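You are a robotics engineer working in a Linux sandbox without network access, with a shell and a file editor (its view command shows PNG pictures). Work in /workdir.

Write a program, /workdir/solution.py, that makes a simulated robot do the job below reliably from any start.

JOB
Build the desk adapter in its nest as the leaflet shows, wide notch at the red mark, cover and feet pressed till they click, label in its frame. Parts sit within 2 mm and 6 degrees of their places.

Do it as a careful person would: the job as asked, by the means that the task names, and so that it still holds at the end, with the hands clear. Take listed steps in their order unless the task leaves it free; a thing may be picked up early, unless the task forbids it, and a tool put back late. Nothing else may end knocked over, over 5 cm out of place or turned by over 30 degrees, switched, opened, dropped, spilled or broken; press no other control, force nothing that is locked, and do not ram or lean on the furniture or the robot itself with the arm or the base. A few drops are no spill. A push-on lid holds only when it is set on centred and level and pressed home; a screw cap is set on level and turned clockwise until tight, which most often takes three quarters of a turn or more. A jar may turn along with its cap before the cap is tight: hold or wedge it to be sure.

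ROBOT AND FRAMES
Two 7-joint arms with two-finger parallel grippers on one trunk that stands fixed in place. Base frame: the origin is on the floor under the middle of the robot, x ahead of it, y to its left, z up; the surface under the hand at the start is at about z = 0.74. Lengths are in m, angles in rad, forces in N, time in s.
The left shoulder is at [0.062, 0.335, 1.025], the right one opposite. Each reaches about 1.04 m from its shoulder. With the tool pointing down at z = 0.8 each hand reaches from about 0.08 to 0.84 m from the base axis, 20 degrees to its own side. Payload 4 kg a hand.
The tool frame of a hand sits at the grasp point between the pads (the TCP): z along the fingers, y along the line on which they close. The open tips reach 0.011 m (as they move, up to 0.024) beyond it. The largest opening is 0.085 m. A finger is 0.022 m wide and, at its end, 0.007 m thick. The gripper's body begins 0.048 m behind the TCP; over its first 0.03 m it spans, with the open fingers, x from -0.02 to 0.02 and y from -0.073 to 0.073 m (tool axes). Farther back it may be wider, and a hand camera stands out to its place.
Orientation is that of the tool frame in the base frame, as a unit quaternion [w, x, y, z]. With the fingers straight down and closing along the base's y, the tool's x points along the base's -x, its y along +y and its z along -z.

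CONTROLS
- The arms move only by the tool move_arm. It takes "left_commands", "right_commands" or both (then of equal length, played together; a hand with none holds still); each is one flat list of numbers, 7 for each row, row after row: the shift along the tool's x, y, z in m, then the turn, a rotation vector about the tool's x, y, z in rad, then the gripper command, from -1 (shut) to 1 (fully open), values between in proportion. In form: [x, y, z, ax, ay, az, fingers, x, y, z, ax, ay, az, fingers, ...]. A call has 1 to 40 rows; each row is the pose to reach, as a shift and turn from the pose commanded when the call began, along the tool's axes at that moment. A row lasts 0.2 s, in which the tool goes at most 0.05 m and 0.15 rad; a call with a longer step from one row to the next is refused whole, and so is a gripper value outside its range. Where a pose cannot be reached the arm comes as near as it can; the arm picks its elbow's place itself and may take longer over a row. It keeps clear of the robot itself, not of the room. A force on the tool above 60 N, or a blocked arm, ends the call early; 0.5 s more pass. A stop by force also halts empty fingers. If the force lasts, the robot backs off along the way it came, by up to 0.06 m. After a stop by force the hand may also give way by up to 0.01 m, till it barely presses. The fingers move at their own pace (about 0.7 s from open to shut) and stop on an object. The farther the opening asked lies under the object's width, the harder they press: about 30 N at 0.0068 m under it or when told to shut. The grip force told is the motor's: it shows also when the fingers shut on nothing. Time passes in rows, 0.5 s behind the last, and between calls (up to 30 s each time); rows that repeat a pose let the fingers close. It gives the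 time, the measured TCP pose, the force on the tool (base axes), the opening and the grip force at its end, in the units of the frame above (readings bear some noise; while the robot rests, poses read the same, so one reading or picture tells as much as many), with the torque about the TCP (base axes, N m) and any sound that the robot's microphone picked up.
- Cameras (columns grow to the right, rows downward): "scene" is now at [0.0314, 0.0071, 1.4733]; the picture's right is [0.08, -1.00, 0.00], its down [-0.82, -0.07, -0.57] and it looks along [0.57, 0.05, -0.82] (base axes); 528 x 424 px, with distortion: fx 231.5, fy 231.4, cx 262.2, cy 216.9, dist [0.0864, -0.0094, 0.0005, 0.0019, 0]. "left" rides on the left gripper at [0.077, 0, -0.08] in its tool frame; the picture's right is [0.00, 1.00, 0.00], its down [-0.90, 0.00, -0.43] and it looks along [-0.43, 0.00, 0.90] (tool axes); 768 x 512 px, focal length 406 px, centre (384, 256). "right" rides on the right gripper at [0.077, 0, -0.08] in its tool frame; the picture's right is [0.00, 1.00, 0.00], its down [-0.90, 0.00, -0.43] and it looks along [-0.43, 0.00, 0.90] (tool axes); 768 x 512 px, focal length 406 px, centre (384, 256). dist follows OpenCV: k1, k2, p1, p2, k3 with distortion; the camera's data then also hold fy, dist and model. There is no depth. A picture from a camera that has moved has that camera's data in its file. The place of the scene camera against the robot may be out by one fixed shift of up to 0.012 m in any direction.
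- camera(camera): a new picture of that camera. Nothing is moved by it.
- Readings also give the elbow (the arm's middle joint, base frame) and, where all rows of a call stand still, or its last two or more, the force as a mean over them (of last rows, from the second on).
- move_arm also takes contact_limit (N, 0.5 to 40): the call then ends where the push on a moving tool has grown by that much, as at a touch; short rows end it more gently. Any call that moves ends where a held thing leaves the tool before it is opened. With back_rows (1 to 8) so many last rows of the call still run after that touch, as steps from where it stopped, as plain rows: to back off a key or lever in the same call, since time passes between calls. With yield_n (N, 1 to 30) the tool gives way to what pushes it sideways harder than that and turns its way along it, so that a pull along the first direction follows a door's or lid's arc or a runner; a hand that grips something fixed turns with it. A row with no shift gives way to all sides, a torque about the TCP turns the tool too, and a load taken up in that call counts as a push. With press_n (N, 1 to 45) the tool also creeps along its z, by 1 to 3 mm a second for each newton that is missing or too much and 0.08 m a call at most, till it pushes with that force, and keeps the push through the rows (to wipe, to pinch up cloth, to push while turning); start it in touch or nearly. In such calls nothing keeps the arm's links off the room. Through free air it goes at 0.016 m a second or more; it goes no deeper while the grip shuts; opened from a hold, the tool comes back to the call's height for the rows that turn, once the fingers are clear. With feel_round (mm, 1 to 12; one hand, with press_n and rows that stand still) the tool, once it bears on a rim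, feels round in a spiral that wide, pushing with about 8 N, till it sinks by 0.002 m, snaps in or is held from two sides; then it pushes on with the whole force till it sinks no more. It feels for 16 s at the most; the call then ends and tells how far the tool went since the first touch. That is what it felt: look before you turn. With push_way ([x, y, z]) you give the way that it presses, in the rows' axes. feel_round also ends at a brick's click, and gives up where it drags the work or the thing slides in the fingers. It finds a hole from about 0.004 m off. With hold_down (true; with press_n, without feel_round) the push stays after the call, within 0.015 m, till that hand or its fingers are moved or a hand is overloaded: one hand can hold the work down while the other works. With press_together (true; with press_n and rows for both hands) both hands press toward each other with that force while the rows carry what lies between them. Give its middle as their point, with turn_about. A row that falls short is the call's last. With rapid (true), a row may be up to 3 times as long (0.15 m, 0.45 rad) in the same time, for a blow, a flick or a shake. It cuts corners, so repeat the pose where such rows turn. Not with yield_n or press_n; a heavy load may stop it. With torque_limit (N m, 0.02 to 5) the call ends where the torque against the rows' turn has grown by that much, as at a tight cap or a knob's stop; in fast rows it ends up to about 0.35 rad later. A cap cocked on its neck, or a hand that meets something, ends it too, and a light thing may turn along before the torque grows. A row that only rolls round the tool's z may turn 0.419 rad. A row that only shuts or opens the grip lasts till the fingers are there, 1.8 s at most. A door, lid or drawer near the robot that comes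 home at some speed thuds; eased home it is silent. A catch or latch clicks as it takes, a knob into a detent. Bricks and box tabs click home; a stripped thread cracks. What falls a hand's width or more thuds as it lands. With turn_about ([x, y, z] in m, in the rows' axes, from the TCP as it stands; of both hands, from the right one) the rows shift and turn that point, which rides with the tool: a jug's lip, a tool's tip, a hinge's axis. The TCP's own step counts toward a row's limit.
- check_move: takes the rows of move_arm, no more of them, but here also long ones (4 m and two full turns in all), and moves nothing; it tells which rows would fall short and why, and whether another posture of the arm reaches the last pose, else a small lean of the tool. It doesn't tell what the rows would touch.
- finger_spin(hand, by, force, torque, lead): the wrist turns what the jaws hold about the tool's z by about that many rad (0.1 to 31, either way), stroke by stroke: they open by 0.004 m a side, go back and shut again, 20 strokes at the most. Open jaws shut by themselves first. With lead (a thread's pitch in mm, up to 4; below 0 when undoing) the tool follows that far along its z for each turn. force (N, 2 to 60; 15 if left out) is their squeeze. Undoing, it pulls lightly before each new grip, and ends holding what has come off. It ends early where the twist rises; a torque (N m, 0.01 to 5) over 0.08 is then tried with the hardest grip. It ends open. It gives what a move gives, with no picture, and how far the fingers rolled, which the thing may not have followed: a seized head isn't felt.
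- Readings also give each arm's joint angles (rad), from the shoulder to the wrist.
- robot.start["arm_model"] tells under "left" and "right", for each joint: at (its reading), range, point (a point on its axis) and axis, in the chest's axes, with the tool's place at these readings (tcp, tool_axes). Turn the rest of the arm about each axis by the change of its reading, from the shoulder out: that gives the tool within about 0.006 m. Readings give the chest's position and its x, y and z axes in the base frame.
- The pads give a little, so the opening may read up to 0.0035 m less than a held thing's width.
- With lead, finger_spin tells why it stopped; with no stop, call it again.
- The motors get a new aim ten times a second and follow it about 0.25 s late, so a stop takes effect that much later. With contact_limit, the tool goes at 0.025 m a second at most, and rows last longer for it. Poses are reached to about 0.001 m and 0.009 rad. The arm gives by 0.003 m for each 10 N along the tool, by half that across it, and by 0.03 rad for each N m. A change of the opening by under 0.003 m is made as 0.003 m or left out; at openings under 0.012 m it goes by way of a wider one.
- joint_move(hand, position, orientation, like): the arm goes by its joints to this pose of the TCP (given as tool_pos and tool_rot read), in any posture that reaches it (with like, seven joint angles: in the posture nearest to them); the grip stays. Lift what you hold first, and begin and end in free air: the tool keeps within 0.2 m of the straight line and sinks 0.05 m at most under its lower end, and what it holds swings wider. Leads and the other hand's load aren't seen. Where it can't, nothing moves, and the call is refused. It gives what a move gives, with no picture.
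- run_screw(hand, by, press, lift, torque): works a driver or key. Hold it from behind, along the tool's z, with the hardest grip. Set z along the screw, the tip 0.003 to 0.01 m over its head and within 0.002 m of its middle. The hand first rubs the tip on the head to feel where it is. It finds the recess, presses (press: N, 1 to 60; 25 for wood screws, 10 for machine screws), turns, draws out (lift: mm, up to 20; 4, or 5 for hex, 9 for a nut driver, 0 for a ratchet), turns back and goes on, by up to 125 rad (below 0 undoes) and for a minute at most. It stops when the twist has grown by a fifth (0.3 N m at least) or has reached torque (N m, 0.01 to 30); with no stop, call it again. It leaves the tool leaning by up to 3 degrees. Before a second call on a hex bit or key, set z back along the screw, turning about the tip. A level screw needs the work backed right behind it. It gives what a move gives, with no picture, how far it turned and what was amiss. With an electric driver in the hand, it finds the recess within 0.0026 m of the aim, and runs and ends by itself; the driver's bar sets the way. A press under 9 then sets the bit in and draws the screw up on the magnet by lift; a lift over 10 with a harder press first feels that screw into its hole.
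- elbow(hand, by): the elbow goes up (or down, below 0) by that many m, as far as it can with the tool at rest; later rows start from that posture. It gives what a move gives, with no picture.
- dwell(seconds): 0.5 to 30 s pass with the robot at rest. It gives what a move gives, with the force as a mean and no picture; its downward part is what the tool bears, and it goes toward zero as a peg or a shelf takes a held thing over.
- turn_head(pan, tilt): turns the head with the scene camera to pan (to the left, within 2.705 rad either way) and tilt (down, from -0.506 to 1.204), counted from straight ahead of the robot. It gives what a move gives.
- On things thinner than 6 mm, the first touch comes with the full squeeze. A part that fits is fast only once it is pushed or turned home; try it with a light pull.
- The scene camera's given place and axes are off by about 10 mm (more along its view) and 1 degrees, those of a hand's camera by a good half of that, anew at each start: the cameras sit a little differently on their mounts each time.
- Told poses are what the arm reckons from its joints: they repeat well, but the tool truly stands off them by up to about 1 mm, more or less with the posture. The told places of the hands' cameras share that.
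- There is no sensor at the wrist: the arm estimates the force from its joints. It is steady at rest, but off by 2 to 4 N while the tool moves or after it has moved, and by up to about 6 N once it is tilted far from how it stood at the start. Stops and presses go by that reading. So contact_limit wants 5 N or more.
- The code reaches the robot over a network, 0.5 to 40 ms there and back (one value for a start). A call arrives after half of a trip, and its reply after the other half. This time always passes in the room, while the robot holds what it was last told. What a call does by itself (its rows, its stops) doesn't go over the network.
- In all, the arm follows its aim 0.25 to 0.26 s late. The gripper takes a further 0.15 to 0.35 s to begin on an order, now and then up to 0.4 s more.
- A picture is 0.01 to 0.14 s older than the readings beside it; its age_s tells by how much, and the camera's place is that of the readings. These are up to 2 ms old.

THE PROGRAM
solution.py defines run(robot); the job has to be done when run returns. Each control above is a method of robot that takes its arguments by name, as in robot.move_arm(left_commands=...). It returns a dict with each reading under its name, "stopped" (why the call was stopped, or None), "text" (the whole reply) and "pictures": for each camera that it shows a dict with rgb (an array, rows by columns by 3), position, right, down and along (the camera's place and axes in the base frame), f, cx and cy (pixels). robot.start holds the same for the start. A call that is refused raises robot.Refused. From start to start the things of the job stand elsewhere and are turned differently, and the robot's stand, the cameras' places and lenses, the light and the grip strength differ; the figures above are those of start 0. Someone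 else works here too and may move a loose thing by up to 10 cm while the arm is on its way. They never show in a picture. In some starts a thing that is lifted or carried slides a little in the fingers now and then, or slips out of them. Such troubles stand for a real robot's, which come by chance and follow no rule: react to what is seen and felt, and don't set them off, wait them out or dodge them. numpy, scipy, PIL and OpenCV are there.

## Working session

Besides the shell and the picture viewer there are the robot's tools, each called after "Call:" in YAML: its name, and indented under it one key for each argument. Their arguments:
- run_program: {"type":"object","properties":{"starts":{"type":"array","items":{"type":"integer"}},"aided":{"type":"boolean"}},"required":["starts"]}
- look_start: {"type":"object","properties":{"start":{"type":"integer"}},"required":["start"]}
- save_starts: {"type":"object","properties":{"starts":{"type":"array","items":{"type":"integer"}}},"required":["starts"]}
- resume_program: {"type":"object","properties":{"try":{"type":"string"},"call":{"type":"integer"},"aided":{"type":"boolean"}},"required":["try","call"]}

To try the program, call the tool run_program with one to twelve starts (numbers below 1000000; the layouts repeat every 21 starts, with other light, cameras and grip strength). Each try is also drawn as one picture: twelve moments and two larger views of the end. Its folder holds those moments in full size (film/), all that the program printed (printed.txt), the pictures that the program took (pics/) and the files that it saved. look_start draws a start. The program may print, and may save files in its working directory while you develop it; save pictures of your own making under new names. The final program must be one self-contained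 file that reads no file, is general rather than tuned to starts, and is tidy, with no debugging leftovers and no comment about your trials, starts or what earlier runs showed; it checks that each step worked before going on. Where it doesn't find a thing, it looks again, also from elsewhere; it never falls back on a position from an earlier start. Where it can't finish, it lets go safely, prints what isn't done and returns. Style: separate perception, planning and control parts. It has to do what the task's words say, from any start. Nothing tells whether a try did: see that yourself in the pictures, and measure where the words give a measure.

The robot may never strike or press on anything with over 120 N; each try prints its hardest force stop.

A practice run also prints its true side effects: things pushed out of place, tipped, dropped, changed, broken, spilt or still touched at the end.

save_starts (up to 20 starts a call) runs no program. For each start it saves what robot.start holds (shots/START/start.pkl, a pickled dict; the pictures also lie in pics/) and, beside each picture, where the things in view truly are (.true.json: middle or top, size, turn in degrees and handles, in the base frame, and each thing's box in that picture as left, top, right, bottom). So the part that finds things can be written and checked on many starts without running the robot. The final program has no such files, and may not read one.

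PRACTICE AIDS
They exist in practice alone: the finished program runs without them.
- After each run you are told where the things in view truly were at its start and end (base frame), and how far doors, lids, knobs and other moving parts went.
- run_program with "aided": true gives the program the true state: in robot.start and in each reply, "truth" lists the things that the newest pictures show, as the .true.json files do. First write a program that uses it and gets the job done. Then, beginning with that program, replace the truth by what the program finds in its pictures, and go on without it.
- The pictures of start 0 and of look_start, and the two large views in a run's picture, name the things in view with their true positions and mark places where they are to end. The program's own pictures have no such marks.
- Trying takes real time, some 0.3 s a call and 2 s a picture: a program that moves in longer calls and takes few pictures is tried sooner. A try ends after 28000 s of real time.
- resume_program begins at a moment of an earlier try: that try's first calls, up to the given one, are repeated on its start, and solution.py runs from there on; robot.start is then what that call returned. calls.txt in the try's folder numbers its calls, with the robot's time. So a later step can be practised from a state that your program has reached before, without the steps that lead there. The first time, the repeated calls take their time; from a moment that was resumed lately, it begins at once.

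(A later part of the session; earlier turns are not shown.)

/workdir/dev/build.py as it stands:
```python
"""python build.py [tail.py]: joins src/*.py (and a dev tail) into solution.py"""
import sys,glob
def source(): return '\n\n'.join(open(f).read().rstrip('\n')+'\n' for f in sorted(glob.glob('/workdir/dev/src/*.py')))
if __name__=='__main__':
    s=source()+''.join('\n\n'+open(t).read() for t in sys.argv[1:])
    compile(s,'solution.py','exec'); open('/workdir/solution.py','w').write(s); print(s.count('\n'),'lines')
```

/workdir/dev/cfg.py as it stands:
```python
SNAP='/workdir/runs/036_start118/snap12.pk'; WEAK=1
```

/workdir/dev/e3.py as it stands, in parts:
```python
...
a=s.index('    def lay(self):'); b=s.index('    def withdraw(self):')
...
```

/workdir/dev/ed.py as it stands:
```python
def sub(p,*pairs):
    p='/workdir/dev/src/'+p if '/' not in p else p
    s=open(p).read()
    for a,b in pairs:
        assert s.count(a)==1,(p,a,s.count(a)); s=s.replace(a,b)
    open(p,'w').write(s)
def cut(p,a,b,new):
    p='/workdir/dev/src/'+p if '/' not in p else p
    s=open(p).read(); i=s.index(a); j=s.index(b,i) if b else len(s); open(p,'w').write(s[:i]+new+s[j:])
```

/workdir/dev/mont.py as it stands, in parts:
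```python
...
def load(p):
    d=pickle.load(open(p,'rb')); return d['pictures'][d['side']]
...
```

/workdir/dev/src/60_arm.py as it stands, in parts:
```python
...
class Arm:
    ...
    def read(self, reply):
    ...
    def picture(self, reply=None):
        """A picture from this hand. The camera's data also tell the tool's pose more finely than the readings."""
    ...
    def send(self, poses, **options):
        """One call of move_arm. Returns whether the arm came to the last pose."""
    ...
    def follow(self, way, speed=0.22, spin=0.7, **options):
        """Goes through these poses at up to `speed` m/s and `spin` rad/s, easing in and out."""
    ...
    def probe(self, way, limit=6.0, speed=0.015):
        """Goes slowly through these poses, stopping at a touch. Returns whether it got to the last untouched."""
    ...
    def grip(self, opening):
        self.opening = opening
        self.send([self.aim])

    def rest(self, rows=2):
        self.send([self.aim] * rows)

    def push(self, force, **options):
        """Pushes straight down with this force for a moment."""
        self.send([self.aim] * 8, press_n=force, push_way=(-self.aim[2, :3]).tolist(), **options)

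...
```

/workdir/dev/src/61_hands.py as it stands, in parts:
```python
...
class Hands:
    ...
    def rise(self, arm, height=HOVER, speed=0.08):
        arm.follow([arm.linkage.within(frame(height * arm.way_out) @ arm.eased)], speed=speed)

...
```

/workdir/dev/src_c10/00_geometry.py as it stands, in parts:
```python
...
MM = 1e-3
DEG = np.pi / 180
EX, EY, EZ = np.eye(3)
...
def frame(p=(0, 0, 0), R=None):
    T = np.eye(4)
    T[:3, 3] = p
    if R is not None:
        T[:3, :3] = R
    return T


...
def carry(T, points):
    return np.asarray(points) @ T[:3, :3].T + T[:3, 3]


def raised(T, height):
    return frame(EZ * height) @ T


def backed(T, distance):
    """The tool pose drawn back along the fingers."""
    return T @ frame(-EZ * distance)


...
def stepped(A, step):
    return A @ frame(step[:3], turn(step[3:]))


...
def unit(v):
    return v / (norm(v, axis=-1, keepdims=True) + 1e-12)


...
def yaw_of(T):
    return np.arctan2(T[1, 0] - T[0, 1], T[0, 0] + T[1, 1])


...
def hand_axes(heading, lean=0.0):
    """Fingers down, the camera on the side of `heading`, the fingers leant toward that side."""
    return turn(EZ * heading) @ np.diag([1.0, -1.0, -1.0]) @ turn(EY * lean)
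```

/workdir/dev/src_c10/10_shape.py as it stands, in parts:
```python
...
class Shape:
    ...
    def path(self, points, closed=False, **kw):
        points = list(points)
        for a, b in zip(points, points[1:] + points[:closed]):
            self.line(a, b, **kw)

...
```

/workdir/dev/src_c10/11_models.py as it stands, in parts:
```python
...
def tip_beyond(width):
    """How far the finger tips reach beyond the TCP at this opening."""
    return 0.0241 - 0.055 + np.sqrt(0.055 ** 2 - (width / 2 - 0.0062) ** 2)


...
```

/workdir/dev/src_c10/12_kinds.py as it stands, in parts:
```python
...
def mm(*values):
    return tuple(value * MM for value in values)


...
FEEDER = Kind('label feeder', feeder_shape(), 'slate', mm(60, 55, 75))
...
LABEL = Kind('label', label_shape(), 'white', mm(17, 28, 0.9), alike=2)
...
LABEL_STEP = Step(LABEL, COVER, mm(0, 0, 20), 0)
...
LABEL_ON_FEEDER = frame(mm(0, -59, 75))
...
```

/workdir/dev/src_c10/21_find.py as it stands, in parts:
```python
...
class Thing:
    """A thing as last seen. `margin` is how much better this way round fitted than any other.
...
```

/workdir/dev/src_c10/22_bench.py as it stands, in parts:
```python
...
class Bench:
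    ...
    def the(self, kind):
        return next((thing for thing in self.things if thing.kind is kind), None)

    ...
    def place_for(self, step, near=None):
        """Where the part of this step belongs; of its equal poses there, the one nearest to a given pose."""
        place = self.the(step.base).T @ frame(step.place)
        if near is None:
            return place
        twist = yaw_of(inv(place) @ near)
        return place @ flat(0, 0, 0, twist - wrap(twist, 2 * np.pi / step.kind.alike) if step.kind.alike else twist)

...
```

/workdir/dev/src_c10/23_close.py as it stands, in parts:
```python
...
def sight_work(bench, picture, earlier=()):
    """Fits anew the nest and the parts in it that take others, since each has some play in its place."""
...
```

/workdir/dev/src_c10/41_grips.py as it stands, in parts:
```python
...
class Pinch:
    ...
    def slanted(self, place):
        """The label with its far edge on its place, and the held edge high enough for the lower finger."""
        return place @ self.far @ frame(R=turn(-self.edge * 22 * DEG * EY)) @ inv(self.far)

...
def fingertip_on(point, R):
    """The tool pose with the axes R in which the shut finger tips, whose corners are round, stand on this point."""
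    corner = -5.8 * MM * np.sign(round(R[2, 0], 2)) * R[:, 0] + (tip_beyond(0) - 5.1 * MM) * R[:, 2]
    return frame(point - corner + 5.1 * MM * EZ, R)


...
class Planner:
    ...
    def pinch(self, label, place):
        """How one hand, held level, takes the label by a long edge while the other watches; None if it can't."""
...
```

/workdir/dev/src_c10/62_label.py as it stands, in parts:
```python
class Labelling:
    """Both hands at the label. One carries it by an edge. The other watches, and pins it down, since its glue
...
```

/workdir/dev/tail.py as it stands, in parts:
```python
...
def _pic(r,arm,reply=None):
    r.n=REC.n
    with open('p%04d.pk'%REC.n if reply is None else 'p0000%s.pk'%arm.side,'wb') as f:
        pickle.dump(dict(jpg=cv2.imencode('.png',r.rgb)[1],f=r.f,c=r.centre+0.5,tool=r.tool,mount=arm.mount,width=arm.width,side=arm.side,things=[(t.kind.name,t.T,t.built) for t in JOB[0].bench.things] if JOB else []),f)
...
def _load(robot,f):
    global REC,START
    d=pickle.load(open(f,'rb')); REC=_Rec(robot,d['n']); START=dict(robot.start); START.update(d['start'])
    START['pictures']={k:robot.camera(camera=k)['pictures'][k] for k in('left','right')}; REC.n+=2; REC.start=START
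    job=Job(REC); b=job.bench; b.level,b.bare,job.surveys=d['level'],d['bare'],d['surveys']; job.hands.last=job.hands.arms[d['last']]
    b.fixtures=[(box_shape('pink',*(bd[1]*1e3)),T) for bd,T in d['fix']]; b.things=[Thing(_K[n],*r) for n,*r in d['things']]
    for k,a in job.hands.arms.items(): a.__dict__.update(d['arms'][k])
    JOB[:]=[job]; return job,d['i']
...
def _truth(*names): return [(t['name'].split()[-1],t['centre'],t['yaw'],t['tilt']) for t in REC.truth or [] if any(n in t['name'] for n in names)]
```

```bash
cd /workdir/runs; for d in 037* 038* 039* 040* 041* 042* 043* 044* 045* 046*; do echo "== $d"; grep -h "^PLAN" -A6 $d/solution.py | cut -c1-330 | head -8; grep -v '^ *#' $d/printed.txt | cut -c1-170 | head -14; done
```

```text
== 037_start118
open 0.0007 [ 3.3 -1.7 -0.9] [-4.5  2.8 20.9]
back [ 1.  -0.9 -1.4] [-4.5  2.8 20.9]
== 038_start118
736.5 0.0005 736.5
clock: 738.1
left_tool_pos: [0.6591, 0.0507, 0.8167]
left_tool_rot: [-0.152, -0.687, 0.692, -0.159]
left_wrist_force: [-3.8, 2.5, 20.6]
left_mean force: [-4.04, 2.54, 20.71]
left_still pressing with: 20
left_ft_torque: [0.11, 0.52, 0.01]
left_width: 0.0
left_gripper_force: 29.2
left_joint angles: [0.14, 0.988, -0.216, 1.148, -0.312, 0.92, 1.508]
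left_elbow: [0.408, 0.2871, 1.2569]
right_tool_pos: [0.6301, 0.0067, 0.8084]
right_tool_rot: [0.21, 0.138, 0.798, 0.548]
== 039_start118
clock: 739.4
left_tool_pos: [0.6603, 0.0511, 0.8174]
left_tool_rot: [-0.15, -0.688, 0.692, -0.161]
left_wrist_force: [-2.6, 0.0, 14.5]
left_still pressing with: 20
left_ft_torque: [0.34, 0.11, -0.09]
left_width: 0.0
left_gripper_force: 31.1
left_joint angles: [0.138, 0.986, -0.215, 1.148, -0.312, 0.916, 1.508]
left_elbow: [0.4079, 0.2871, 1.258]
right_tool_pos: [0.6103, -0.0261, 0.8207]
right_tool_rot: [0.209, 0.137, 0.798, 0.549]
right_wrist_force: [1.0, -1.4, -1.2]
right_ft_torque: [-0.06, -0.08, 0.34]
== 040_start118
start [('label', [0.66, 0.035, 0.793], -90.0, 18)] [('cover', [0.661, 0.035, 0.78], -90.0, 0)]
rise [('label', [0.658, 0.008, 0.791], -115.0, 0)] [('cover', [0.659, 0.035, 0.78], -90.0, 0)]
park [('label', [0.658, 0.008, 0.791], -115.0, 0)] [('cover', [0.659, 0.035, 0.78], -90.0, 0)]
r rise [('label', [0.658, 0.008, 0.791], -115.0, 0)] [('cover', [0.659, 0.035, 0.78], -90.0, 0)]
unfold [('label', [0.658, 0.008, 0.791], -115.0, 0)] [('cover', [0.659, 0.035, 0.78], -90.0, 0)]
press [('label', [0.659, 0.008, 0.791], -115.0, 0)] [('cover', [0.661, 0.035, 0.78], -90.0, 0)]
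press [('label', [0.659, 0.008, 0.791], -115.0, 0)] [('cover', [0.661, 0.035, 0.78], -90.0, 0)]
press [('label', [0.659, 0.008, 0.791], -115.0, 0)] [('cover', [0.661, 0.035, 0.78], -90.0, 0)]
== 041_start118
start [('label', [0.661, 0.035, 0.793], -90.0, 18)] [-2.6  0.  14.5] [660.8   50.88 816.86]
14 [('label', [0.66, 0.035, 0.793], -90.0, 18)] [-1.2  0.6 13.7] [660.76  50.84 816.98]
9 [('label', [0.66, 0.035, 0.793], -90.0, 18)] [-0.9  0.   9.8] [660.52  50.85 817.11]
6 [('label', [0.66, 0.035, 0.793], -90.0, 18)] [ 0.3 -0.8  6. ] [660.39  50.52 817.23]
4 [('label', [0.66, 0.035, 0.793], -90.0, 18)] [ 0.4 -1.5  4.3] [659.39  51.08 817.05]
2.5 [('label', [0.657, 0.035, 0.811], -90.0, 77)] [ 0.  -1.9  3. ] [658.67  51.47 832.14]
1.2 [('label', [0.657, 0.035, 0.812], -90.0, 86)] [ 0.6 -1.5  0.2] [657.97  51.59 832.65]
10 [('label', [0.659, 0.035, 0.81], -90.0, 77)] [ 1.6 -0.3  9.6] [660.57  51.76 831.21]
rise [('label', [0.658, 0.034, 0.853], -90.0, 88)] [ 0.5 -0.2  1.1] [658.55  51.01 874.16]
== 042_start118
PLAN='''
w.push(10,hold_down=True); tell('pin'); a.grip(5*MM); a.rest(3); tell('open')
for k in range(9): a.follow([backed(a.aim,0.0015)],speed=0.1); a.rest(2); tell(k)
a.follow([backed(a.aim,0.025)],speed=0.1); tell('out')
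'''


touch ([0.66, 0.037, 0.797], -89.0, 21) [-0.61  0.33  1.34] [0.2 0.1 1.5] [ 1.3 -1.   0. ] w0.5
pin ([0.66, 0.037, 0.797], -89.0, 21) [-0.51  0.47  1.17] [-0.3 -0.2  8.5] [ 1.3 -1.   0. ] w0.5
open ([0.661, 0.037, 0.797], -89.0, 21) [-0.44  0.43  0.94] [-0.3 -0.2  8.5] [ 2.  -0.8  1.4] w1.6
0 ([0.661, 0.037, 0.797], -89.0, 21) [-0.52  0.58  0.7 ] [-0.3 -0.2  8.5] [2.5 0.2 1.6] w2.1
1 ([0.66, 0.037, 0.797], -90.0, 20) [-0.44  0.36  0.37] [-0.3 -0.2  8.5] [2.6 0.7 1. ] w2.1
2 ([0.661, 0.036, 0.797], -90.0, 16) [-0.03  0.41  0.51] [-0.3 -0.2  8.5] [ 1.5  0.3 -0.2] w2.3
3 ([0.665, 0.035, 0.799], -90.0, 1) [-0.36  1.66  0.07] [-0.3 -0.2  8.5] [ 1.1 -1.   0. ] w4.8
4 ([0.663, 0.035, 0.797], -90.0, 1) [-0.13  2.65  0.64] [-0.3 -0.2  8.5] [ 2.1 -0.9 -0.9] w4.8
5 ([0.662, 0.035, 0.796], -90.0, 1) [-0.36  1.81  0.33] [-0.3 -0.2  8.5] [ 1.5 -0.5 -0.4] w4.8
6 ([0.662, 0.035, 0.794], -90.0, 1) [-0.31  0.53  0.36] [-0.3 -0.2  8.5] [ 1.6 -1.2 -0.2] w4.8
7 ([0.662, 0.035, 0.794], -90.0, 1) [-0.3   0.56  0.35] [-0.3 -0.2  8.5] [ 2.3 -0.9 -0.4] w4.8
8 ([0.662, 0.035, 0.794], -90.0, 1) [-0.3   0.61  0.35] [-0.3 -0.2  8.5] [ 1.2 -0.7  0.2] w4.8
out ([0.662, 0.035, 0.794], -90.0, 1) [-0.27  0.64  0.41] [-0.3 -0.2  8.5] [ 2.  -0.7 -1.5] w4.8
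rise ([0.661, 0.035, 0.791], -90.0, 0) [-0.28  0.67  0.7 ] [-0.2 -2.   0.2] [ 2.  -0.7 -1.5] w4.8
== 043_start118
PLAN='''
w.push(6,hold_down=True); tell('pin'); a.grip(5*MM)
a.follow([backed(a.aim,0.014)],speed=0.006); tell('slow')
a.follow([backed(a.aim,0.025)],speed=0.05); tell('out')
'''


touch ([0.66, 0.037, 0.797], -89.0, 21) [-0.62  0.33  1.34] [0.2 0.1 1.5] [ 1.3 -1.   0. ] w0.5
pin ([0.66, 0.037, 0.797], -89.0, 21) [-0.53  0.4   1.23] [-1.   0.5  5.4] [ 1.3 -1.   0. ] w0.5
slow ([0.661, 0.036, 0.794], -89.0, 3) [-0.6   0.38  0.91] [-1.   0.5  5.4] [ 0.3  0.4 -2.2] w4.8
out ([0.661, 0.036, 0.793], -89.0, 3) [-0.63  0.38  0.84] [-1.   0.5  5.4] [ 1.  -1.1 -3.1] w4.8
rise ([0.661, 0.036, 0.791], -89.0, 0) [-0.7   0.46  0.94] [-0.1 -1.1  1.2] [ 1.  -1.1 -3.1] w4.8
== 044_start118
PLAN='''
w.push(2.5,hold_down=True); tell('pin'); a.grip(5*MM)
a.follow([backed(a.aim,0.014)],speed=0.006); tell('slow')
a.follow([backed(a.aim,0.025)],speed=0.05); tell('out')
'''


touch ([0.66, 0.037, 0.797], -89.0, 21) [-0.63  0.33  1.3 ] [0.2 0.1 1.5] [ 1.3 -1.   0. ] w0.5
pin ([0.66, 0.037, 0.797], -89.0, 21) [-0.68  0.3   1.17] [ 0.5 -0.5  2. ] [ 1.3 -1.   0. ] w0.5
slow ([0.654, 0.026, 0.799], -90.0, 19) None [ 0.5 -0.5  2. ] [ 0.2  0.6 -1.7] w4.8
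out ([0.641, 0.003, 0.803], -89.0, 29) None [ 0.5 -0.5  2. ] [ 1.2 -1.  -3.1] w4.8
rise ([0.641, 0.004, 0.803], -89.0, 28) [ 1.05  0.09 -3.29] [-0.4 -1.1  0.9] [ 1.2 -1.  -3.1] w4.8
== 045_start118
 431   720 L pin [-0.08  0.76  0.15] F [ 0.6 -1.4  1.9]
 435   727 L peel False
 448   741 L pin [-0.22  0.86  0.36] F [-2.1  1.1 13.8]
 452   748 L peel True
 473   792 inspect False [-0.02  2.19 -0.14  0.06 -0.    0.22] m0.97 free [ 0.6   4.06  5.31  0.24 -0.14  0.27
 475   795 inspect True [-0.54  1.12  0.06  0.07  0.    0.28] m0.97 free [-0.54  1.1   0.13  0.53  0.17  0.34]
== 046_start0
free pose 166.8 F 1.4 cmd 162.1
stop pose 167.7 F 1.7 cmd 167.3
plain4 pose 181.6 F 2.7 cmd 181.0
plain8 pose 189.9 F -0.7 cmd 189.5
plain12 pose 194.0 F 0.5 cmd 193.8
limit40/8 pose 202.1 F -0.2 cmd 201.2
press13 pose 192.9 F 3.0 cmd 192.9
press25 pose 158.0 F -0.2 cmd 158.4
feel pose 90.9 F -0.4 cmd 91.4
hold pose 72.8 F 0.4 cmd 72.8
```

```bash
cd /workdir/dev; python - <<'EOF'
import pickle,numpy as np
np.set_printoptions(precision=1,suppress=True)
for n in (338,355,357,359,364,367,391,395,397):
    d=pickle.load(open('/workdir/runs/048_start164/p%04d.pk'%n,'rb'))
    print(n,d['side'],d['tool'][:3,3]*1e3,[(k.split()[-1],T[:3,3]*1e3) for k,T,b in d['things'] if k in('cover','label','nest')])
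EOF
grep -n "def sight_work" -A32 src/23_close.py; grep -n "def pressing" -A14 src/41_grips.py; grep -h -B1 -A1 "contact_limit': 6" /workdir/runs/048_start15[23]/log.txt | tail -12 | cut -c1-100
```

```text
338 left [616.6  20.8 858.9] [('nest', array([659.5,  35.2, 739.2])), ('cover', array([659.4,  34. , 769.2]))]
355 left [659.6  71.2 863.9] [('nest', array([659.9,  35.7, 739.6])), ('cover', array([660.2,  34.8, 769.6])), ('label', array([660.7,  34.7, 817.2]))]
357 left [659.4  71.6 864.1] [('nest', array([660.1,  35.7, 739.9])), ('cover', array([660.6,  35.2, 769.9])), ('label', array([660.8,  37. , 804.3]))]
359 left [659.4  71.6 864. ] [('nest', array([659.9,  35.5, 739.7])), ('cover', array([660.4,  35. , 769.7])), ('label', array([659.9,  37.1, 800.2]))]
364 left [659.4  51.6 817.3] [('nest', array([660. ,  35.5, 739.6])), ('cover', array([660.5,  35. , 769.6])), ('label', array([660.1,  36.7, 796.8]))]
367 left [660.   50.6 825.2] [('nest', array([659.8,  35.6, 739.5])), ('cover', array([660.5,  35.2, 769.5])), ('label', array([660.1,  36.7, 796.8]))]
391 left [680.5  37.1 858.3] [('nest', array([659.8,  35.6, 739.5])), ('cover', array([660.5,  35.2, 769.5])), ('label', array([660.5,  35.2, 789.5]))]
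395 left [665.1  29.8 878.6] [('nest', array([659.8,  35.5, 739.4])), ('cover', array([659.7,  35. , 769.4])), ('label', array([664.7,  34.9, 797.1]))]
397 left [617.7  29.2 874.1] [('nest', array([659.9,  35.4, 739.7])), ('cover', array([660.5,  34.5, 769.7])), ('label', array([662.1,  36.2, 791.9]))]
22:def sight_work(bench, picture, earlier=()):
23-    """Fits anew the nest and the parts in it that take others, since each has some play in its place."""
24-    sight_nest(bench, picture, earlier)
25-    bases = [thing for thing in map(bench.the, (SHELL, BOARD, COVER)) if thing and thing.built]
26-    for base in bases[2:] or bases:
27-        others = [(shape, T, 1.5 * MM) for shape, T, _ in bench.screens(base)]
28-        fit = Fit(base.kind.shape, base.T, [picture], IN_PLACE, (5, 3, 2), others, expected=bench.place_for(STEP_OF[base.kind]))
29-        if fit.match > 0.55 and len(fit.shares) > 120:
30-            bench.shift(base, fit.T)
31-
32-
33-class Load:
34-    """A thing between the fingers: its pose in the tool frame, and where its edges lie in the picture.
35-
36-    One picture tells little along its line of sight, so the pose stands until those edges have moved.
37-    """
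38-
39-    def __init__(self, thing, width, pose):
40-        self.thing, self.width, self.pose, self.marks = thing, width, pose, None
41-
42-    def first_sight(self, picture, others):
43-        self.take(self.fit(picture, others, picture.tool @ self.pose, 1.5 * MM, 0.3 * MM, 0.004), picture, others)
44-
45-    def fit(self, picture, others, T, across, along, swivel):
46-        """A fit that lets the thing slide and swivel along the pads."""
47-        kind, expected = self.thing.kind, picture.tool @ self.pose
48-        pivot = frame(carry(expected, EZ * kind.hold[0]), picture.tool[:3, :3])
49-        return Fit(kind.shape, T, [picture], (across, 0.2 * MM, along, 0.002, swivel, 0.002), (6, 3, 2), others, pivot, expected)
50-
51-    def take(self, fit, picture, others):
52-        self.pose, self.thing.T = inv(picture.tool) @ fit.T, fit.T
53-        _, _, uv, normal = picture.edges(self.thing.kind.shape, fit.T, others)
54-        offsets, strength = picture.find_edges(uv, normal, 1.5)
238:    def pressing(self, point):
239-        """The hand and the tool pose that best set the shut finger tips on a point."""
240-        poses = [fingertip_on(point, hand_axes(heading, lean)) for heading in np.arange(4) * np.pi / 2 for lean in LEANS]
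241-        return min(itertools.product(self.linkages, poses), key=lambda pair: self.effort(*pair))
242-
243-    def pinch(self, label, place):
244-        """How one hand, held level, takes the label by a long edge while the other watches; None if it can't."""
245-        best = np.inf, None
246-        for side, angle, y in itertools.product(self.linkages, np.array([0, 10, 20, 30]) * DEG, mm(-18, -21)):
247-            other = next(name for name in self.linkages if name != side)
248-            edge = np.sign((self.linkages[side].shoulder - self.linkages[other].shoulder) @ label.T[:3, 0])
249-            along = np.array([-edge * np.cos(angle), np.sin(angle), 0])
250-            R = np.stack([np.cross(edge * EZ, along), edge * EZ, along], 1)
251-            pinch = Pinch(side, other, frame([edge * 10 * MM, y, 0.7 * MM] - tip_beyond(0) * along, R), edge)
252-            take, give = label.T @ pinch.grip, pinch.slanted(place) @ pinch.grip
      #340 {'contact_limit': 6} stopped in row 6 (left hand): the force on the tool changed by as mu
 340   505  probe False F [-0.3  0.6 -0.5] end [-0.06 -0.11  3.36]
--
 356   552  UNFOLD True right [-0.351, 0.141, 0.007, 1.88, 0.0, 1.122, 0.363]
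      #359 {'contact_limit': 6} stopped in row 7 (left hand): the force on the tool changed by as mu
 359   559  probe False F [0.2 1.2 1.9] end [ 0.32 -0.31  5.41]
 361   563 PRESS False
      #364 {'contact_limit': 6} stopped in row 5 (left hand): the force on the tool changed by as mu
 364   567  probe False F [-1.9  1.1  1.3] end [1.32 0.51 3.05]
 366   571 PRESS False
      #369 {'contact_limit': 6} stopped in row 5 (left hand): the force on the tool changed by as mu
 369   575  probe False F [-0.9  1.3  0.7] end [-0.26  0.14  2.57]
```

```bash
cd /workdir/dev
cat > x_l8.py <<'EOF'
def run(robot):
    Q='/workdir/dev/queue.txt'; L=open(Q).read().split('\n'); PLAN=L[0]; open(Q,'w').write('\n'.join(L[1:])); print(PLAN)
    import sys; res=open('/workdir/dev/results.txt','a',buffering=1); print('>>',os.path.basename(os.getcwd()),PLAN,file=res); sys.stdout=open('log.txt','w',buffering=1)
    job,i=_load(robot,SNAP); h=job.hands; a,w=h.arms['right'],h.arms['left']; b=job.bench
    for x in (a,w): x.read(robot.start); x.picture(); x.aim=x.pose; x.opening=0.0
    h.last=w; lab=Thing(LABEL,b.the(FEEDER).T@LABEL_ON_FEEDER); b.things.append(lab); pinch=h.planner.pinch(lab,b.place_for(LABEL_STEP))
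    W=Labelling(h,lab,pinch); lab.T=pinch.slanted(b.place_for(LABEL_STEP)); sight_work(b,w.picture()); place=b.place_for(LABEL_STEP); z0=a.pose[2,3]
    def tell(s):
        p=_pic(w.picture(),w); t=_truth('rating'); c=_truth('cover')[0]
        print('   %-6s'%s,t and (np.round((np.array(t[0][1])-c[1])*1e3-[0,0,11]),t[0][2]-c[2],t[0][3]),'pin z %.1f'%(w.pose[2,3]*1e3),'F',w.force[2],'hand dz %.1f'%((a.pose[2,3]-z0)*1e3),a.force,'w%.1f'%(a.width*1e3),file=res)
    def pin(force,x=-14,y=3,lean=25):
        pull=pinch.grip[:3,2]; behind=carry(pinch.grip,EZ*tip_beyond(0)); point=behind+pull*(x*MM*pinch.edge-behind[0])/pull[0]
        T=fingertip_on(carry(place,point+mm(0,y,1.5)),hand_axes(yaw_of(place)+np.pi*(pinch.edge<0),lean*DEG))
        w.follow([raised(T,0.025),raised(T,7*MM)],speed=0.06); w.probe([raised(stepped(T,w.lag),-5*MM)],5,0.01); w.push(force,hold_down=True)
    flatly=-unit(a.aim[:3,2]*[1,1,0])
    def level(d,speed=0.006,dz=0): a.follow([frame(flatly*d*MM+EZ*dz*MM)@a.aim],speed=speed)
    def back(d,speed=0.006): a.follow([backed(a.aim,d*MM)],speed=speed)
    def sink(): a.probe([raised(a.aim,-5*MM)],5,0.005)
    def end(): back(25,0.05); tell('out'); h.rise(w,0.03); tell('rise')
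    exec(PLAN)
EOF
echo "SNAP='/workdir/runs/048_start164/snap12.pk'" > cfg.py
cat > queue.txt <<'EOF'
print(pinch.grip,file=res); tell('touch'); pin(10); tell('pin'); a.grip(5*MM); tell('open'); [(back(1.5,.1),a.rest(2),tell(k)) for k in range(9)]; end()
tell('touch'); pin(10); tell('pin'); a.grip(5*MM); tell('open'); sink(); tell('sink'); [(level(1.5,.1),a.rest(2),tell(k)) for k in range(10)]; end()
EOF
rm -f results.txt; python build.py tail.py x_l8.py cfg.py
```

```text
2576 lines
```

Call:
resume_program:
  try: "048_start164"
  call: 360
  aided: true

```text
start 164: the program ran to its end; ended at 599 s after 43 calls; force stops 0; side effects: none; picture: runs/049_start164/film.png
truly, at the start (base frame, m): lower shell middle [0.463, -0.072, 0.749], turned 37.0 degrees; shield channel middle [0.649, -0.122, 0.752], turned -15.0 degrees; finished circuit board middle [0.433, -0.247, 0.75], turned 96.0 degrees; grey inlet middle [0.768, -0.293, 0.752], turned 139.0 degrees; orange output block middle [0.69, -0.216, 0.752], turned -26.0 degrees; blue thermal pad middle [0.726, 0.151, 0.759], turned -85.0 degrees; copper shield can middle [0.796, -0.064, 0.752], turned 14.0 degrees; rating label middle [0.469, 0.315, 0.816], turned -103.0 degrees; desk adapter cover middle [0.459, 0.086, 0.75], turned 105.0 degrees; rubber foot middle [0.748, 0.309, 0.746], turned -90.0 degrees; rubber foot middle [0.731, -0.111, 0.746], turned 175.0 degrees; rubber foot middle [0.737, -0.045, 0.746], turned 13.0 degrees; rubber foot middle [0.603, 0.167, 0.746], turned 121.0 degrees; label feeder middle [0.523, 0.303, 0.777], turned -103.0 degrees; mains inlet middle [0.582, 0.458, 0.758], turned -90.0 degrees; small parts holder middle [0.722, 0.196, 0.749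], turned -85.0 degrees
truly, at the end (base frame, m): lower shell middle [0.659, 0.035, 0.761], turned -90.0 degrees; orange output block middle [0.606, 0.034, 0.767], turned -89.0 degrees; rating label middle [0.66, 0.034, 0.791], turned -89.0 degrees; desk adapter cover middle [0.659, 0.035, 0.78], turned -89.0 degrees; rubber foot middle [0.709, 0.016, 0.793], turned -59.0 degrees; rubber foot middle [0.708, 0.054, 0.793], turned -116.0 degrees; rubber foot middle [0.611, 0.015, 0.793], turned -78.0 degrees; rubber foot middle [0.61, 0.053, 0.793], turned 29.0 degrees; small parts holder middle [0.722, 0.196, 0.749], turned -85.0 degrees; leaflet middle [0.932, 0.055, 0.873], turned -90.0 degrees; label feeder middle [0.523, 0.303, 0.777], turned -103.0 degrees; mains inlet middle [0.582, 0.458, 0.758], turned -90.0 degrees; yellow transformer middle [0.712, 0.465, 0.762], turned -90.0 degrees; brown capacitor middle [0.646, 0.471, 0.764], turned -90.0 degrees
print(pinch.grip,file=res); tell('touch'); pin(10); tell('pin'); a.grip(5*MM); tell('open'); [(back(1.5,.1),a.rest(2),tell(k)) for k in range(9)]; end()
```

Call:
resume_program:
  try: "048_start164"
  call: 360
  aided: true

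```text
start 164: the program ran to its end; ended at 602 s after 48 calls; force stops 0; side effects: none; picture: runs/050_start164/film.png
truly, at the start (base frame, m): lower shell middle [0.463, -0.072, 0.749], turned 37.0 degrees; shield channel middle [0.649, -0.122, 0.752], turned -15.0 degrees; finished circuit board middle [0.433, -0.247, 0.75], turned 96.0 degrees; grey inlet middle [0.768, -0.293, 0.752], turned 139.0 degrees; orange output block middle [0.69, -0.216, 0.752], turned -26.0 degrees; blue thermal pad middle [0.726, 0.151, 0.759], turned -85.0 degrees; copper shield can middle [0.796, -0.064, 0.752], turned 14.0 degrees; rating label middle [0.469, 0.315, 0.816], turned -103.0 degrees; desk adapter cover middle [0.459, 0.086, 0.75], turned 105.0 degrees; rubber foot middle [0.748, 0.309, 0.746], turned -90.0 degrees; rubber foot middle [0.731, -0.111, 0.746], turned 175.0 degrees; rubber foot middle [0.737, -0.045, 0.746], turned 13.0 degrees; rubber foot middle [0.603, 0.167, 0.746], turned 121.0 degrees; label feeder middle [0.523, 0.303, 0.777], turned -103.0 degrees; mains inlet middle [0.582, 0.458, 0.758], turned -90.0 degrees; small parts holder middle [0.722, 0.196, 0.749], turned -85.0 degrees
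truly, at the end (base frame, m): lower shell middle [0.659, 0.035, 0.761], turned -90.0 degrees; orange output block middle [0.606, 0.034, 0.767], turned -89.0 degrees; rating label middle [0.661, 0.034, 0.792], turned -92.0 degrees; desk adapter cover middle [0.659, 0.035, 0.78], turned -89.0 degrees; rubber foot middle [0.709, 0.016, 0.793], turned -59.0 degrees; rubber foot middle [0.708, 0.054, 0.793], turned -116.0 degrees; rubber foot middle [0.611, 0.015, 0.793], turned -78.0 degrees; rubber foot middle [0.61, 0.053, 0.793], turned 29.0 degrees; small parts holder middle [0.722, 0.196, 0.749], turned -85.0 degrees; leaflet middle [0.932, 0.055, 0.873], turned -90.0 degrees; label feeder middle [0.523, 0.303, 0.777], turned -103.0 degrees; mains inlet middle [0.582, 0.458, 0.758], turned -90.0 degrees; yellow transformer middle [0.712, 0.465, 0.762], turned -90.0 degrees; brown capacitor middle [0.646, 0.471, 0.764], turned -90.0 degrees
tell('touch'); pin(10); tell('pin'); a.grip(5*MM); tell('open'); sink(); tell('sink'); [(level(1.5,.1),a.rest(2),tell(k)) for k in range(10)]; end()
```

```bash
cd /workdir/dev; cut -c1-150 results.txt
```

```text
>> 049_start164 print(pinch.grip,file=res); tell('touch'); pin(10); tell('pin'); a.grip(5*MM); tell('open'); [(back(1.5,.1),a.rest(2),tell(k)) for k i
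[[-0.5   0.   -0.87  0.03]
 [-0.87  0.    0.5  -0.03]
 [ 0.    1.    0.    0.  ]
 [ 0.    0.    0.    1.  ]]
   touch  (array([-1.,  2.,  6.]), 1.0, 21) pin z 864.4 F -2.3 hand dz 0.0 [ 1.8  0.1 -2.8] w0.4
   pin    (array([-1.,  2.,  6.]), 0.0, 23) pin z 816.9 F 9.5 hand dz 0.0 [ 1.8  0.1 -2.8] w0.4
   open   (array([-1.,  2.,  7.]), 0.0, 23) pin z 816.9 F 9.5 hand dz 1.9 [ 2.3 -0.7 -3.3] w4.4
   0      (array([0., 2., 7.]), 0.0, 23) pin z 817.2 F 9.5 hand dz 0.5 [ 2.7  0.7 -4. ] w3.0
   1      (array([0., 2., 7.]), 0.0, 21) pin z 817.2 F 9.5 hand dz 0.9 [ 1.9  0.3 -4.2] w2.2
   2      (array([0., 2., 8.]), 0.0, 19) pin z 817.0 F 9.5 hand dz 2.0 [ 2.5  0.4 -4.7] w4.8
   3      (array([0., 1., 7.]), 0.0, 17) pin z 816.7 F 9.5 hand dz 1.5 [ 2.5  0.1 -5.8] w3.3
   4      (array([1., 1., 7.]), 0.0, 11) pin z 816.5 F 9.5 hand dz 1.9 [ 2.6 -0.5 -6.1] w4.1
   5      (array([2., 0., 7.]), 0.0, 5) pin z 816.4 F 9.5 hand dz 2.8 [ 2.7 -0.5 -5.9] w4.8
   6      (array([1., 0., 6.]), 0.0, 5) pin z 816.5 F 9.5 hand dz 3.1 [ 2.5 -0.3 -5.7] w4.8
   7      (array([1., 0., 5.]), 0.0, 5) pin z 816.5 F 9.5 hand dz 3.7 [ 2.7 -0.6 -5.7] w4.8
   8      (array([1., 0., 5.]), 0.0, 5) pin z 816.5 F 9.5 hand dz 4.1 [ 3.  -0.8 -5.4] w4.8
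   out    (array([1., 0., 5.]), 0.0, 5) pin z 816.5 F 9.5 hand dz 12.5 [ 2.4 -0.9 -5.4] w4.8
   rise   (array([ 1., -1.,  0.]), 0.0, 0) pin z 841.9 F -3.5 hand dz 12.5 [ 2.4 -0.9 -5.4] w4.8
>> 050_start164 tell('touch'); pin(10); tell('pin'); a.grip(5*MM); tell('open'); sink(); tell('sink'); [(level(1.5,.1),a.rest(2),tell(k)) for k in ran
   touch  (array([-1.,  3.,  6.]), 0.0, 21) pin z 864.3 F -2.3 hand dz 0.0 [ 1.8  0.1 -2.8] w0.4
   pin    (array([0., 2., 6.]), -3.0, 22) pin z 817.4 F 10.2 hand dz 0.0 [ 1.8  0.1 -2.8] w0.4
   open   (array([0., 3., 8.]), -3.0, 23) pin z 817.4 F 10.2 hand dz 1.8 [ 2.8 -0.8 -3.5] w4.4
   sink   (array([0., 2., 7.]), -3.0, 23) pin z 817.3 F 10.2 hand dz 1.3 [ 2.2 -1.5 -4.5] w3.0
   0      (array([0., 2., 7.]), -3.0, 22) pin z 817.3 F 10.2 hand dz 1.3 [ 0.3 -1.6 -1.6] w3.7
   1      (array([0., 2., 7.]), -3.0, 22) pin z 817.3 F 10.2 hand dz 0.7 [ 2.   1.8 -4.7] w2.2
   2      (array([1., 2., 6.]), -4.0, 20) pin z 817.1 F 10.2 hand dz 1.2 [ 2.2  1.8 -5. ] w2.2
   3      (array([1., 1., 6.]), -4.0, 19) pin z 817.0 F 10.2 hand dz 0.8 [ 1.6  2.1 -4.6] w2.2
   4      (array([1., 1., 6.]), -3.0, 15) pin z 816.9 F 10.2 hand dz 0.7 [ 1.5  1.4 -3.9] w2.2
   5      (array([1., 1., 6.]), -3.0, 10) pin z 816.7 F 10.2 hand dz 1.2 [ 2.2  2.2 -4. ] w3.3
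   6      (array([ 1., -1.,  2.]), -3.0, 0) pin z 816.7 F 10.2 hand dz 0.7 [ 1.1  0.9 -4.4] w4.8
   7      (array([ 1., -1.,  1.]), -3.0, 0) pin z 816.7 F 10.2 hand dz 0.3 [ 2.2  0.7 -4. ] w4.8
   8      (array([ 1., -1.,  1.]), -3.0, 0) pin z 816.7 F 10.2 hand dz 0.2 [ 2.5  0.8 -3.8] w4.8
   9      (array([ 2., -1.,  1.]), -3.0, 0) pin z 816.7 F 10.2 hand dz 0.2 [ 1.4  1.2 -4.1] w4.8
   out    (array([1., 0., 1.]), -3.0, 0) pin z 816.7 F 10.2 hand dz 7.9 [ 1.9 -0.2 -5. ] w4.8
   rise   (array([ 2., -1.,  1.]), -3.0, 0) pin z 842.4 F -2.2 hand dz 7.9 [ 1.9 -0.2 -5. ] w4.8
```

```bash
cd /workdir/dev; ls /workdir/runs/049_start164/*.pk /workdir/runs/050_start164/*.pk | sed 's/.*start164.p0//;s/.pk//' | tr '\n' ' '; python - <<'EOF'
import pickle,cv2,numpy as np,glob
ims=[]
for r,idx in (('049',(1,4,5,6,7,8,10)),('050',(1,5,7,8,9,10,11))):
    fs=sorted(glob.glob('/workdir/runs/%s_start164/p0[1-9]??.pk'%r))
    row=[]
    for k in idx:
        im=cv2.imdecode(pickle.load(open(fs[k],'rb'))['jpg'],1)[200:420,240:510,::-1]
        row.append(cv2.putText((255*(im/255.)**.8).astype('u1').copy(),'%s %d'%(r,k),(4,16),0,.5,(0,255,255),1))
    ims.append(np.hstack(row))
cv2.imwrite('v.png',np.vstack(ims))
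EOF
```

```text
344 348 350 353 356 359 362 365 368 371 374 377 379 381 344 348 350 352 355 358 361 364 367 370 373 376 379 382 384 386 
```

View /workdir/dev/v.png

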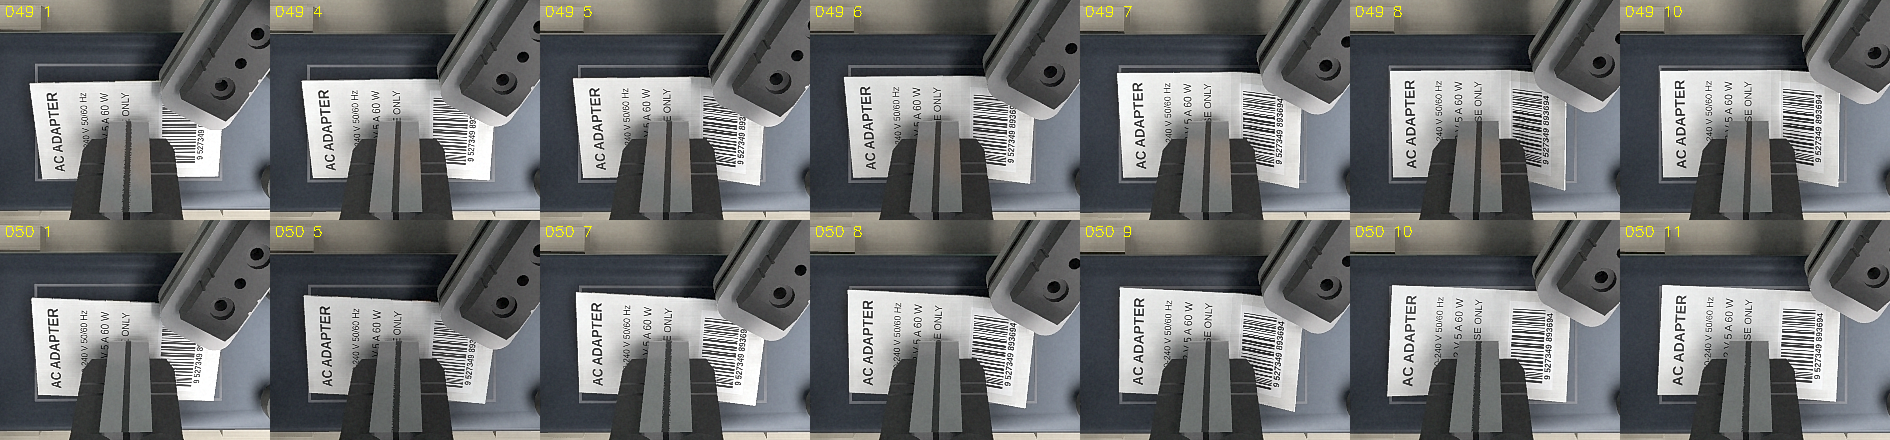

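```bash
cd /workdir/dev; python - <<'EOF'
from ed import *
sub('./x_l8.py',("    def end():","    def opn(d): a.opening=d*MM; a.send([raised(a.aim,(d-3)/2*MM)]*4)\n    def end():"))
EOF
cat > queue.txt <<'EOF'
pin(10,-13,19); tell('pin'); opn(5); tell('open5'); opn(12); tell('open12'); [(level(3,.1),a.rest(2),tell(k)) for k in range(5)]; end()
pin(10,-8,19); tell('pin'); opn(10); tell('open10'); a.rest(5); tell('rest'); h.rise(w,0.01); tell('unpin'); [(level(5,.1),a.rest(2),tell(k)) for k in range(3)]; end()
EOF
cat > mo.py <<'EOF'
import pickle,cv2,numpy as np,glob,sys
rows=[]
for r in sys.argv[1:]:
    fs=sorted(glob.glob('/workdir/runs/%03d_start*/p0[1-9]??.pk'%int(r)))[:9]; row=[]
    for k,f in enumerate(fs):
        im=cv2.imdecode(pickle.load(open(f,'rb'))['jpg'],1)[200:420,230:570,::-1]
        row.append(cv2.putText(cv2.resize((255*(im/255.)**.8).astype('u1'),None,fx=.7,fy=.7,interpolation=cv2.INTER_AREA),'%s %d'%(r,k),(4,16),0,.5,(0,255,255),1))
    rows.append(np.hstack(row+[row[0]*0]*(9-len(row))))
cv2.imwrite('v.png',np.vstack(rows))
EOF
rm -f results.txt; python build.py tail.py x_l8.py cfg.py
```

```text
2577 lines
```

Call:
resume_program:
  try: "048_start164"
  call: 360
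  aided: true

```text
start 164: the program ran to its end; ended at 594 s after 32 calls; force stops 0; side effects: none; picture: runs/051_start164/film.png
truly, at the start (base frame, m): lower shell middle [0.463, -0.072, 0.749], turned 37.0 degrees; shield channel middle [0.649, -0.122, 0.752], turned -15.0 degrees; finished circuit board middle [0.433, -0.247, 0.75], turned 96.0 degrees; grey inlet middle [0.768, -0.293, 0.752], turned 139.0 degrees; orange output block middle [0.69, -0.216, 0.752], turned -26.0 degrees; blue thermal pad middle [0.726, 0.151, 0.759], turned -85.0 degrees; copper shield can middle [0.796, -0.064, 0.752], turned 14.0 degrees; rating label middle [0.469, 0.315, 0.816], turned -103.0 degrees; desk adapter cover middle [0.459, 0.086, 0.75], turned 105.0 degrees; rubber foot middle [0.748, 0.309, 0.746], turned -90.0 degrees; rubber foot middle [0.731, -0.111, 0.746], turned 175.0 degrees; rubber foot middle [0.737, -0.045, 0.746], turned 13.0 degrees; rubber foot middle [0.603, 0.167, 0.746], turned 121.0 degrees; label feeder middle [0.523, 0.303, 0.777], turned -103.0 degrees; mains inlet middle [0.582, 0.458, 0.758], turned -90.0 degrees; small parts holder middle [0.722, 0.196, 0.749], turned -85.0 degrees
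truly, at the end (base frame, m): lower shell middle [0.659, 0.035, 0.761], turned -90.0 degrees; orange output block middle [0.606, 0.035, 0.767], turned -89.0 degrees; rating label middle [0.66, 0.035, 0.791], turned -91.0 degrees; desk adapter cover middle [0.659, 0.035, 0.78], turned -89.0 degrees; rubber foot middle [0.709, 0.017, 0.793], turned -59.0 degrees; rubber foot middle [0.708, 0.055, 0.793], turned -116.0 degrees; rubber foot middle [0.611, 0.016, 0.793], turned -78.0 degrees; rubber foot middle [0.61, 0.054, 0.793], turned 29.0 degrees; small parts holder middle [0.722, 0.196, 0.749], turned -85.0 degrees; leaflet middle [0.932, 0.055, 0.873], turned -90.0 degrees; label feeder middle [0.523, 0.303, 0.777], turned -103.0 degrees; yellow transformer middle [0.712, 0.465, 0.762], turned -90.0 degrees; mains inlet middle [0.582, 0.458, 0.758], turned -90.0 degrees; brown capacitor middle [0.646, 0.471, 0.764], turned -90.0 degrees
pin(10,-13,19); tell('pin'); opn(5); tell('open5'); opn(12); tell('open12'); [(level(3,.1),a.rest(2),tell(k)) for k in range(5)]; end()
```

Call:
resume_program:
  try: "048_start164"
  call: 360
  aided: true

```text
start 164: the program ran to its end; ended at 590 s after 28 calls; force stops 0; side effects: desk label is still touched; picture: runs/052_start164/film.png
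truly, at the start (base frame, m): lower shell middle [0.463, -0.072, 0.749], turned 37.0 degrees; shield channel middle [0.649, -0.122, 0.752], turned -15.0 degrees; finished circuit board middle [0.433, -0.247, 0.75], turned 96.0 degrees; grey inlet middle [0.768, -0.293, 0.752], turned 139.0 degrees; orange output block middle [0.69, -0.216, 0.752], turned -26.0 degrees; blue thermal pad middle [0.726, 0.151, 0.759], turned -85.0 degrees; copper shield can middle [0.796, -0.064, 0.752], turned 14.0 degrees; rating label middle [0.469, 0.315, 0.816], turned -103.0 degrees; desk adapter cover middle [0.459, 0.086, 0.75], turned 105.0 degrees; rubber foot middle [0.748, 0.309, 0.746], turned -90.0 degrees; rubber foot middle [0.731, -0.111, 0.746], turned 175.0 degrees; rubber foot middle [0.737, -0.045, 0.746], turned 13.0 degrees; rubber foot middle [0.603, 0.167, 0.746], turned 121.0 degrees; label feeder middle [0.523, 0.303, 0.777], turned -103.0 degrees; mains inlet middle [0.582, 0.458, 0.758], turned -90.0 degrees; small parts holder middle [0.722, 0.196, 0.749], turned -85.0 degrees
truly, at the end (base frame, m): lower shell middle [0.66, 0.034, 0.761], turned -90.0 degrees; orange output block middle [0.607, 0.034, 0.767], turned -89.0 degrees; rating label middle [0.643, 0.001, 0.804], turned -86.0 degrees; desk adapter cover middle [0.66, 0.034, 0.78], turned -89.0 degrees; rubber foot middle [0.71, 0.016, 0.793], turned -59.0 degrees; rubber foot middle [0.709, 0.054, 0.793], turned -116.0 degrees; rubber foot middle [0.612, 0.015, 0.793], turned -78.0 degrees; rubber foot middle [0.611, 0.053, 0.793], turned 29.0 degrees; small parts holder middle [0.722, 0.196, 0.749], turned -85.0 degrees; leaflet middle [0.932, 0.055, 0.873], turned -90.0 degrees;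 label feeder middle [0.523, 0.303, 0.777], turned -103.0 degrees; yellow transformer middle [0.712, 0.465, 0.762], turned -90.0 degrees; mains inlet middle [0.582, 0.458, 0.758], turned -90.0 degrees; brown capacitor middle [0.646, 0.471, 0.764], turned -90.0 degrees
pin(10,-8,19); tell('pin'); opn(10); tell('open10'); a.rest(5); tell('rest'); h.rise(w,0.01); tell('unpin'); [(level(5,.1),a.rest(2),tell(k)) for k in range(3)]; end()
```

```bash
cd /workdir/dev; cut -c1-130 results.txt; python mo.py 51 52
```

```text
>> 051_start164 pin(10,-13,19); tell('pin'); opn(5); tell('open5'); opn(12); tell('open12'); [(level(3,.1),a.rest(2),tell(k)) for 
   pin    (array([0., 2., 6.]), 0.0, 21) pin z 817.3 F 9.9 hand dz 0.0 [ 1.8  0.1 -2.8] w0.4
   open5  (array([2., 1., 7.]), -2.0, 45) pin z 816.7 F 9.9 hand dz 1.7 [ 3.3  0.1 -4.9] w4.4
   open12 (array([ 3.,  1., 10.]), -2.0, 38) pin z 816.6 F 9.9 hand dz 5.4 [ 1.9  0.7 -4.7] w11.5
   0      (array([ 3.,  1., 10.]), -2.0, 34) pin z 816.6 F 9.9 hand dz 5.7 [ 2.3  0.3 -6.2] w11.8
   1      (array([ 4.,  1., 11.]), -2.0, 39) pin z 816.6 F 9.9 hand dz 5.8 [ 2.2  0.3 -6.6] w11.8
   2      (array([ 4.,  1., 10.]), -2.0, 37) pin z 816.6 F 9.9 hand dz 5.4 [ 2.8  0.6 -5.2] w11.5
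   3      (array([ 3.,  1., 10.]), -2.0, 36) pin z 816.6 F 9.9 hand dz 5.0 [ 2.5  2.2 -4.5] w11.5
   4      (array([ 4.,  1., 11.]), -2.0, 38) pin z 816.6 F 9.9 hand dz 5.5 [ 3.9  0.4 -4.6] w11.5
   out    (array([2., 1., 8.]), -2.0, 26) pin z 816.7 F 9.9 hand dz 12.8 [ 3.4  0.4 -6.4] w11.8
   rise   (array([1., 0., 0.]), -2.0, 0) pin z 841.2 F -2.6 hand dz 12.8 [ 3.4  0.4 -6.4] w11.8
>> 052_start164 pin(10,-8,19); tell('pin'); opn(10); tell('open10'); a.rest(5); tell('rest'); h.rise(w,0.01); tell('unpin'); [(lev
   pin    (array([0., 2., 6.]), 0.0, 21) pin z 819.3 F 10.1 hand dz 0.0 [ 1.8  0.1 -2.8] w0.4
   open10 (array([2., 1., 9.]), -3.0, 41) pin z 816.7 F 10.1 hand dz 4.3 [ 1.8  1.3 -3.8] w9.6
   rest   (array([2., 1., 9.]), -3.0, 41) pin z 816.6 F 10.1 hand dz 4.3 [ 1.7  1.2 -3.7] w9.6
   unpin  (array([1., 1., 7.]), 6.0, 21) pin z 819.7 F -1.0 hand dz 4.3 [ 1.7  1.2 -3.7] w9.6
   0      (array([ 0., -3.,  7.]), 6.0, 19) pin z 819.7 F -1.0 hand dz 3.4 [ 3.3  0.6 -4.3] w9.6
   1      (array([-3., -7.,  7.]), 6.0, 17) pin z 819.7 F -1.0 hand dz 3.9 [ 1.7  1.4 -4.5] w9.6
   2      (array([ -5., -12.,   7.]), 6.0, 18) pin z 819.8 F -1.0 hand dz 3.9 [ 2.3  0.8 -3.8] w9.6
   out    (array([-17., -33.,  13.]), 3.0, 25) pin z 819.7 F -1.0 hand dz 11.1 [ 2.2 -0.2 -5.7] w10.0
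   rise   (array([-17., -33.,  13.]), 3.0, 25) pin z 853.1 F -2.6 hand dz 11.1 [ 2.2 -0.2 -5.7] w10.0
```

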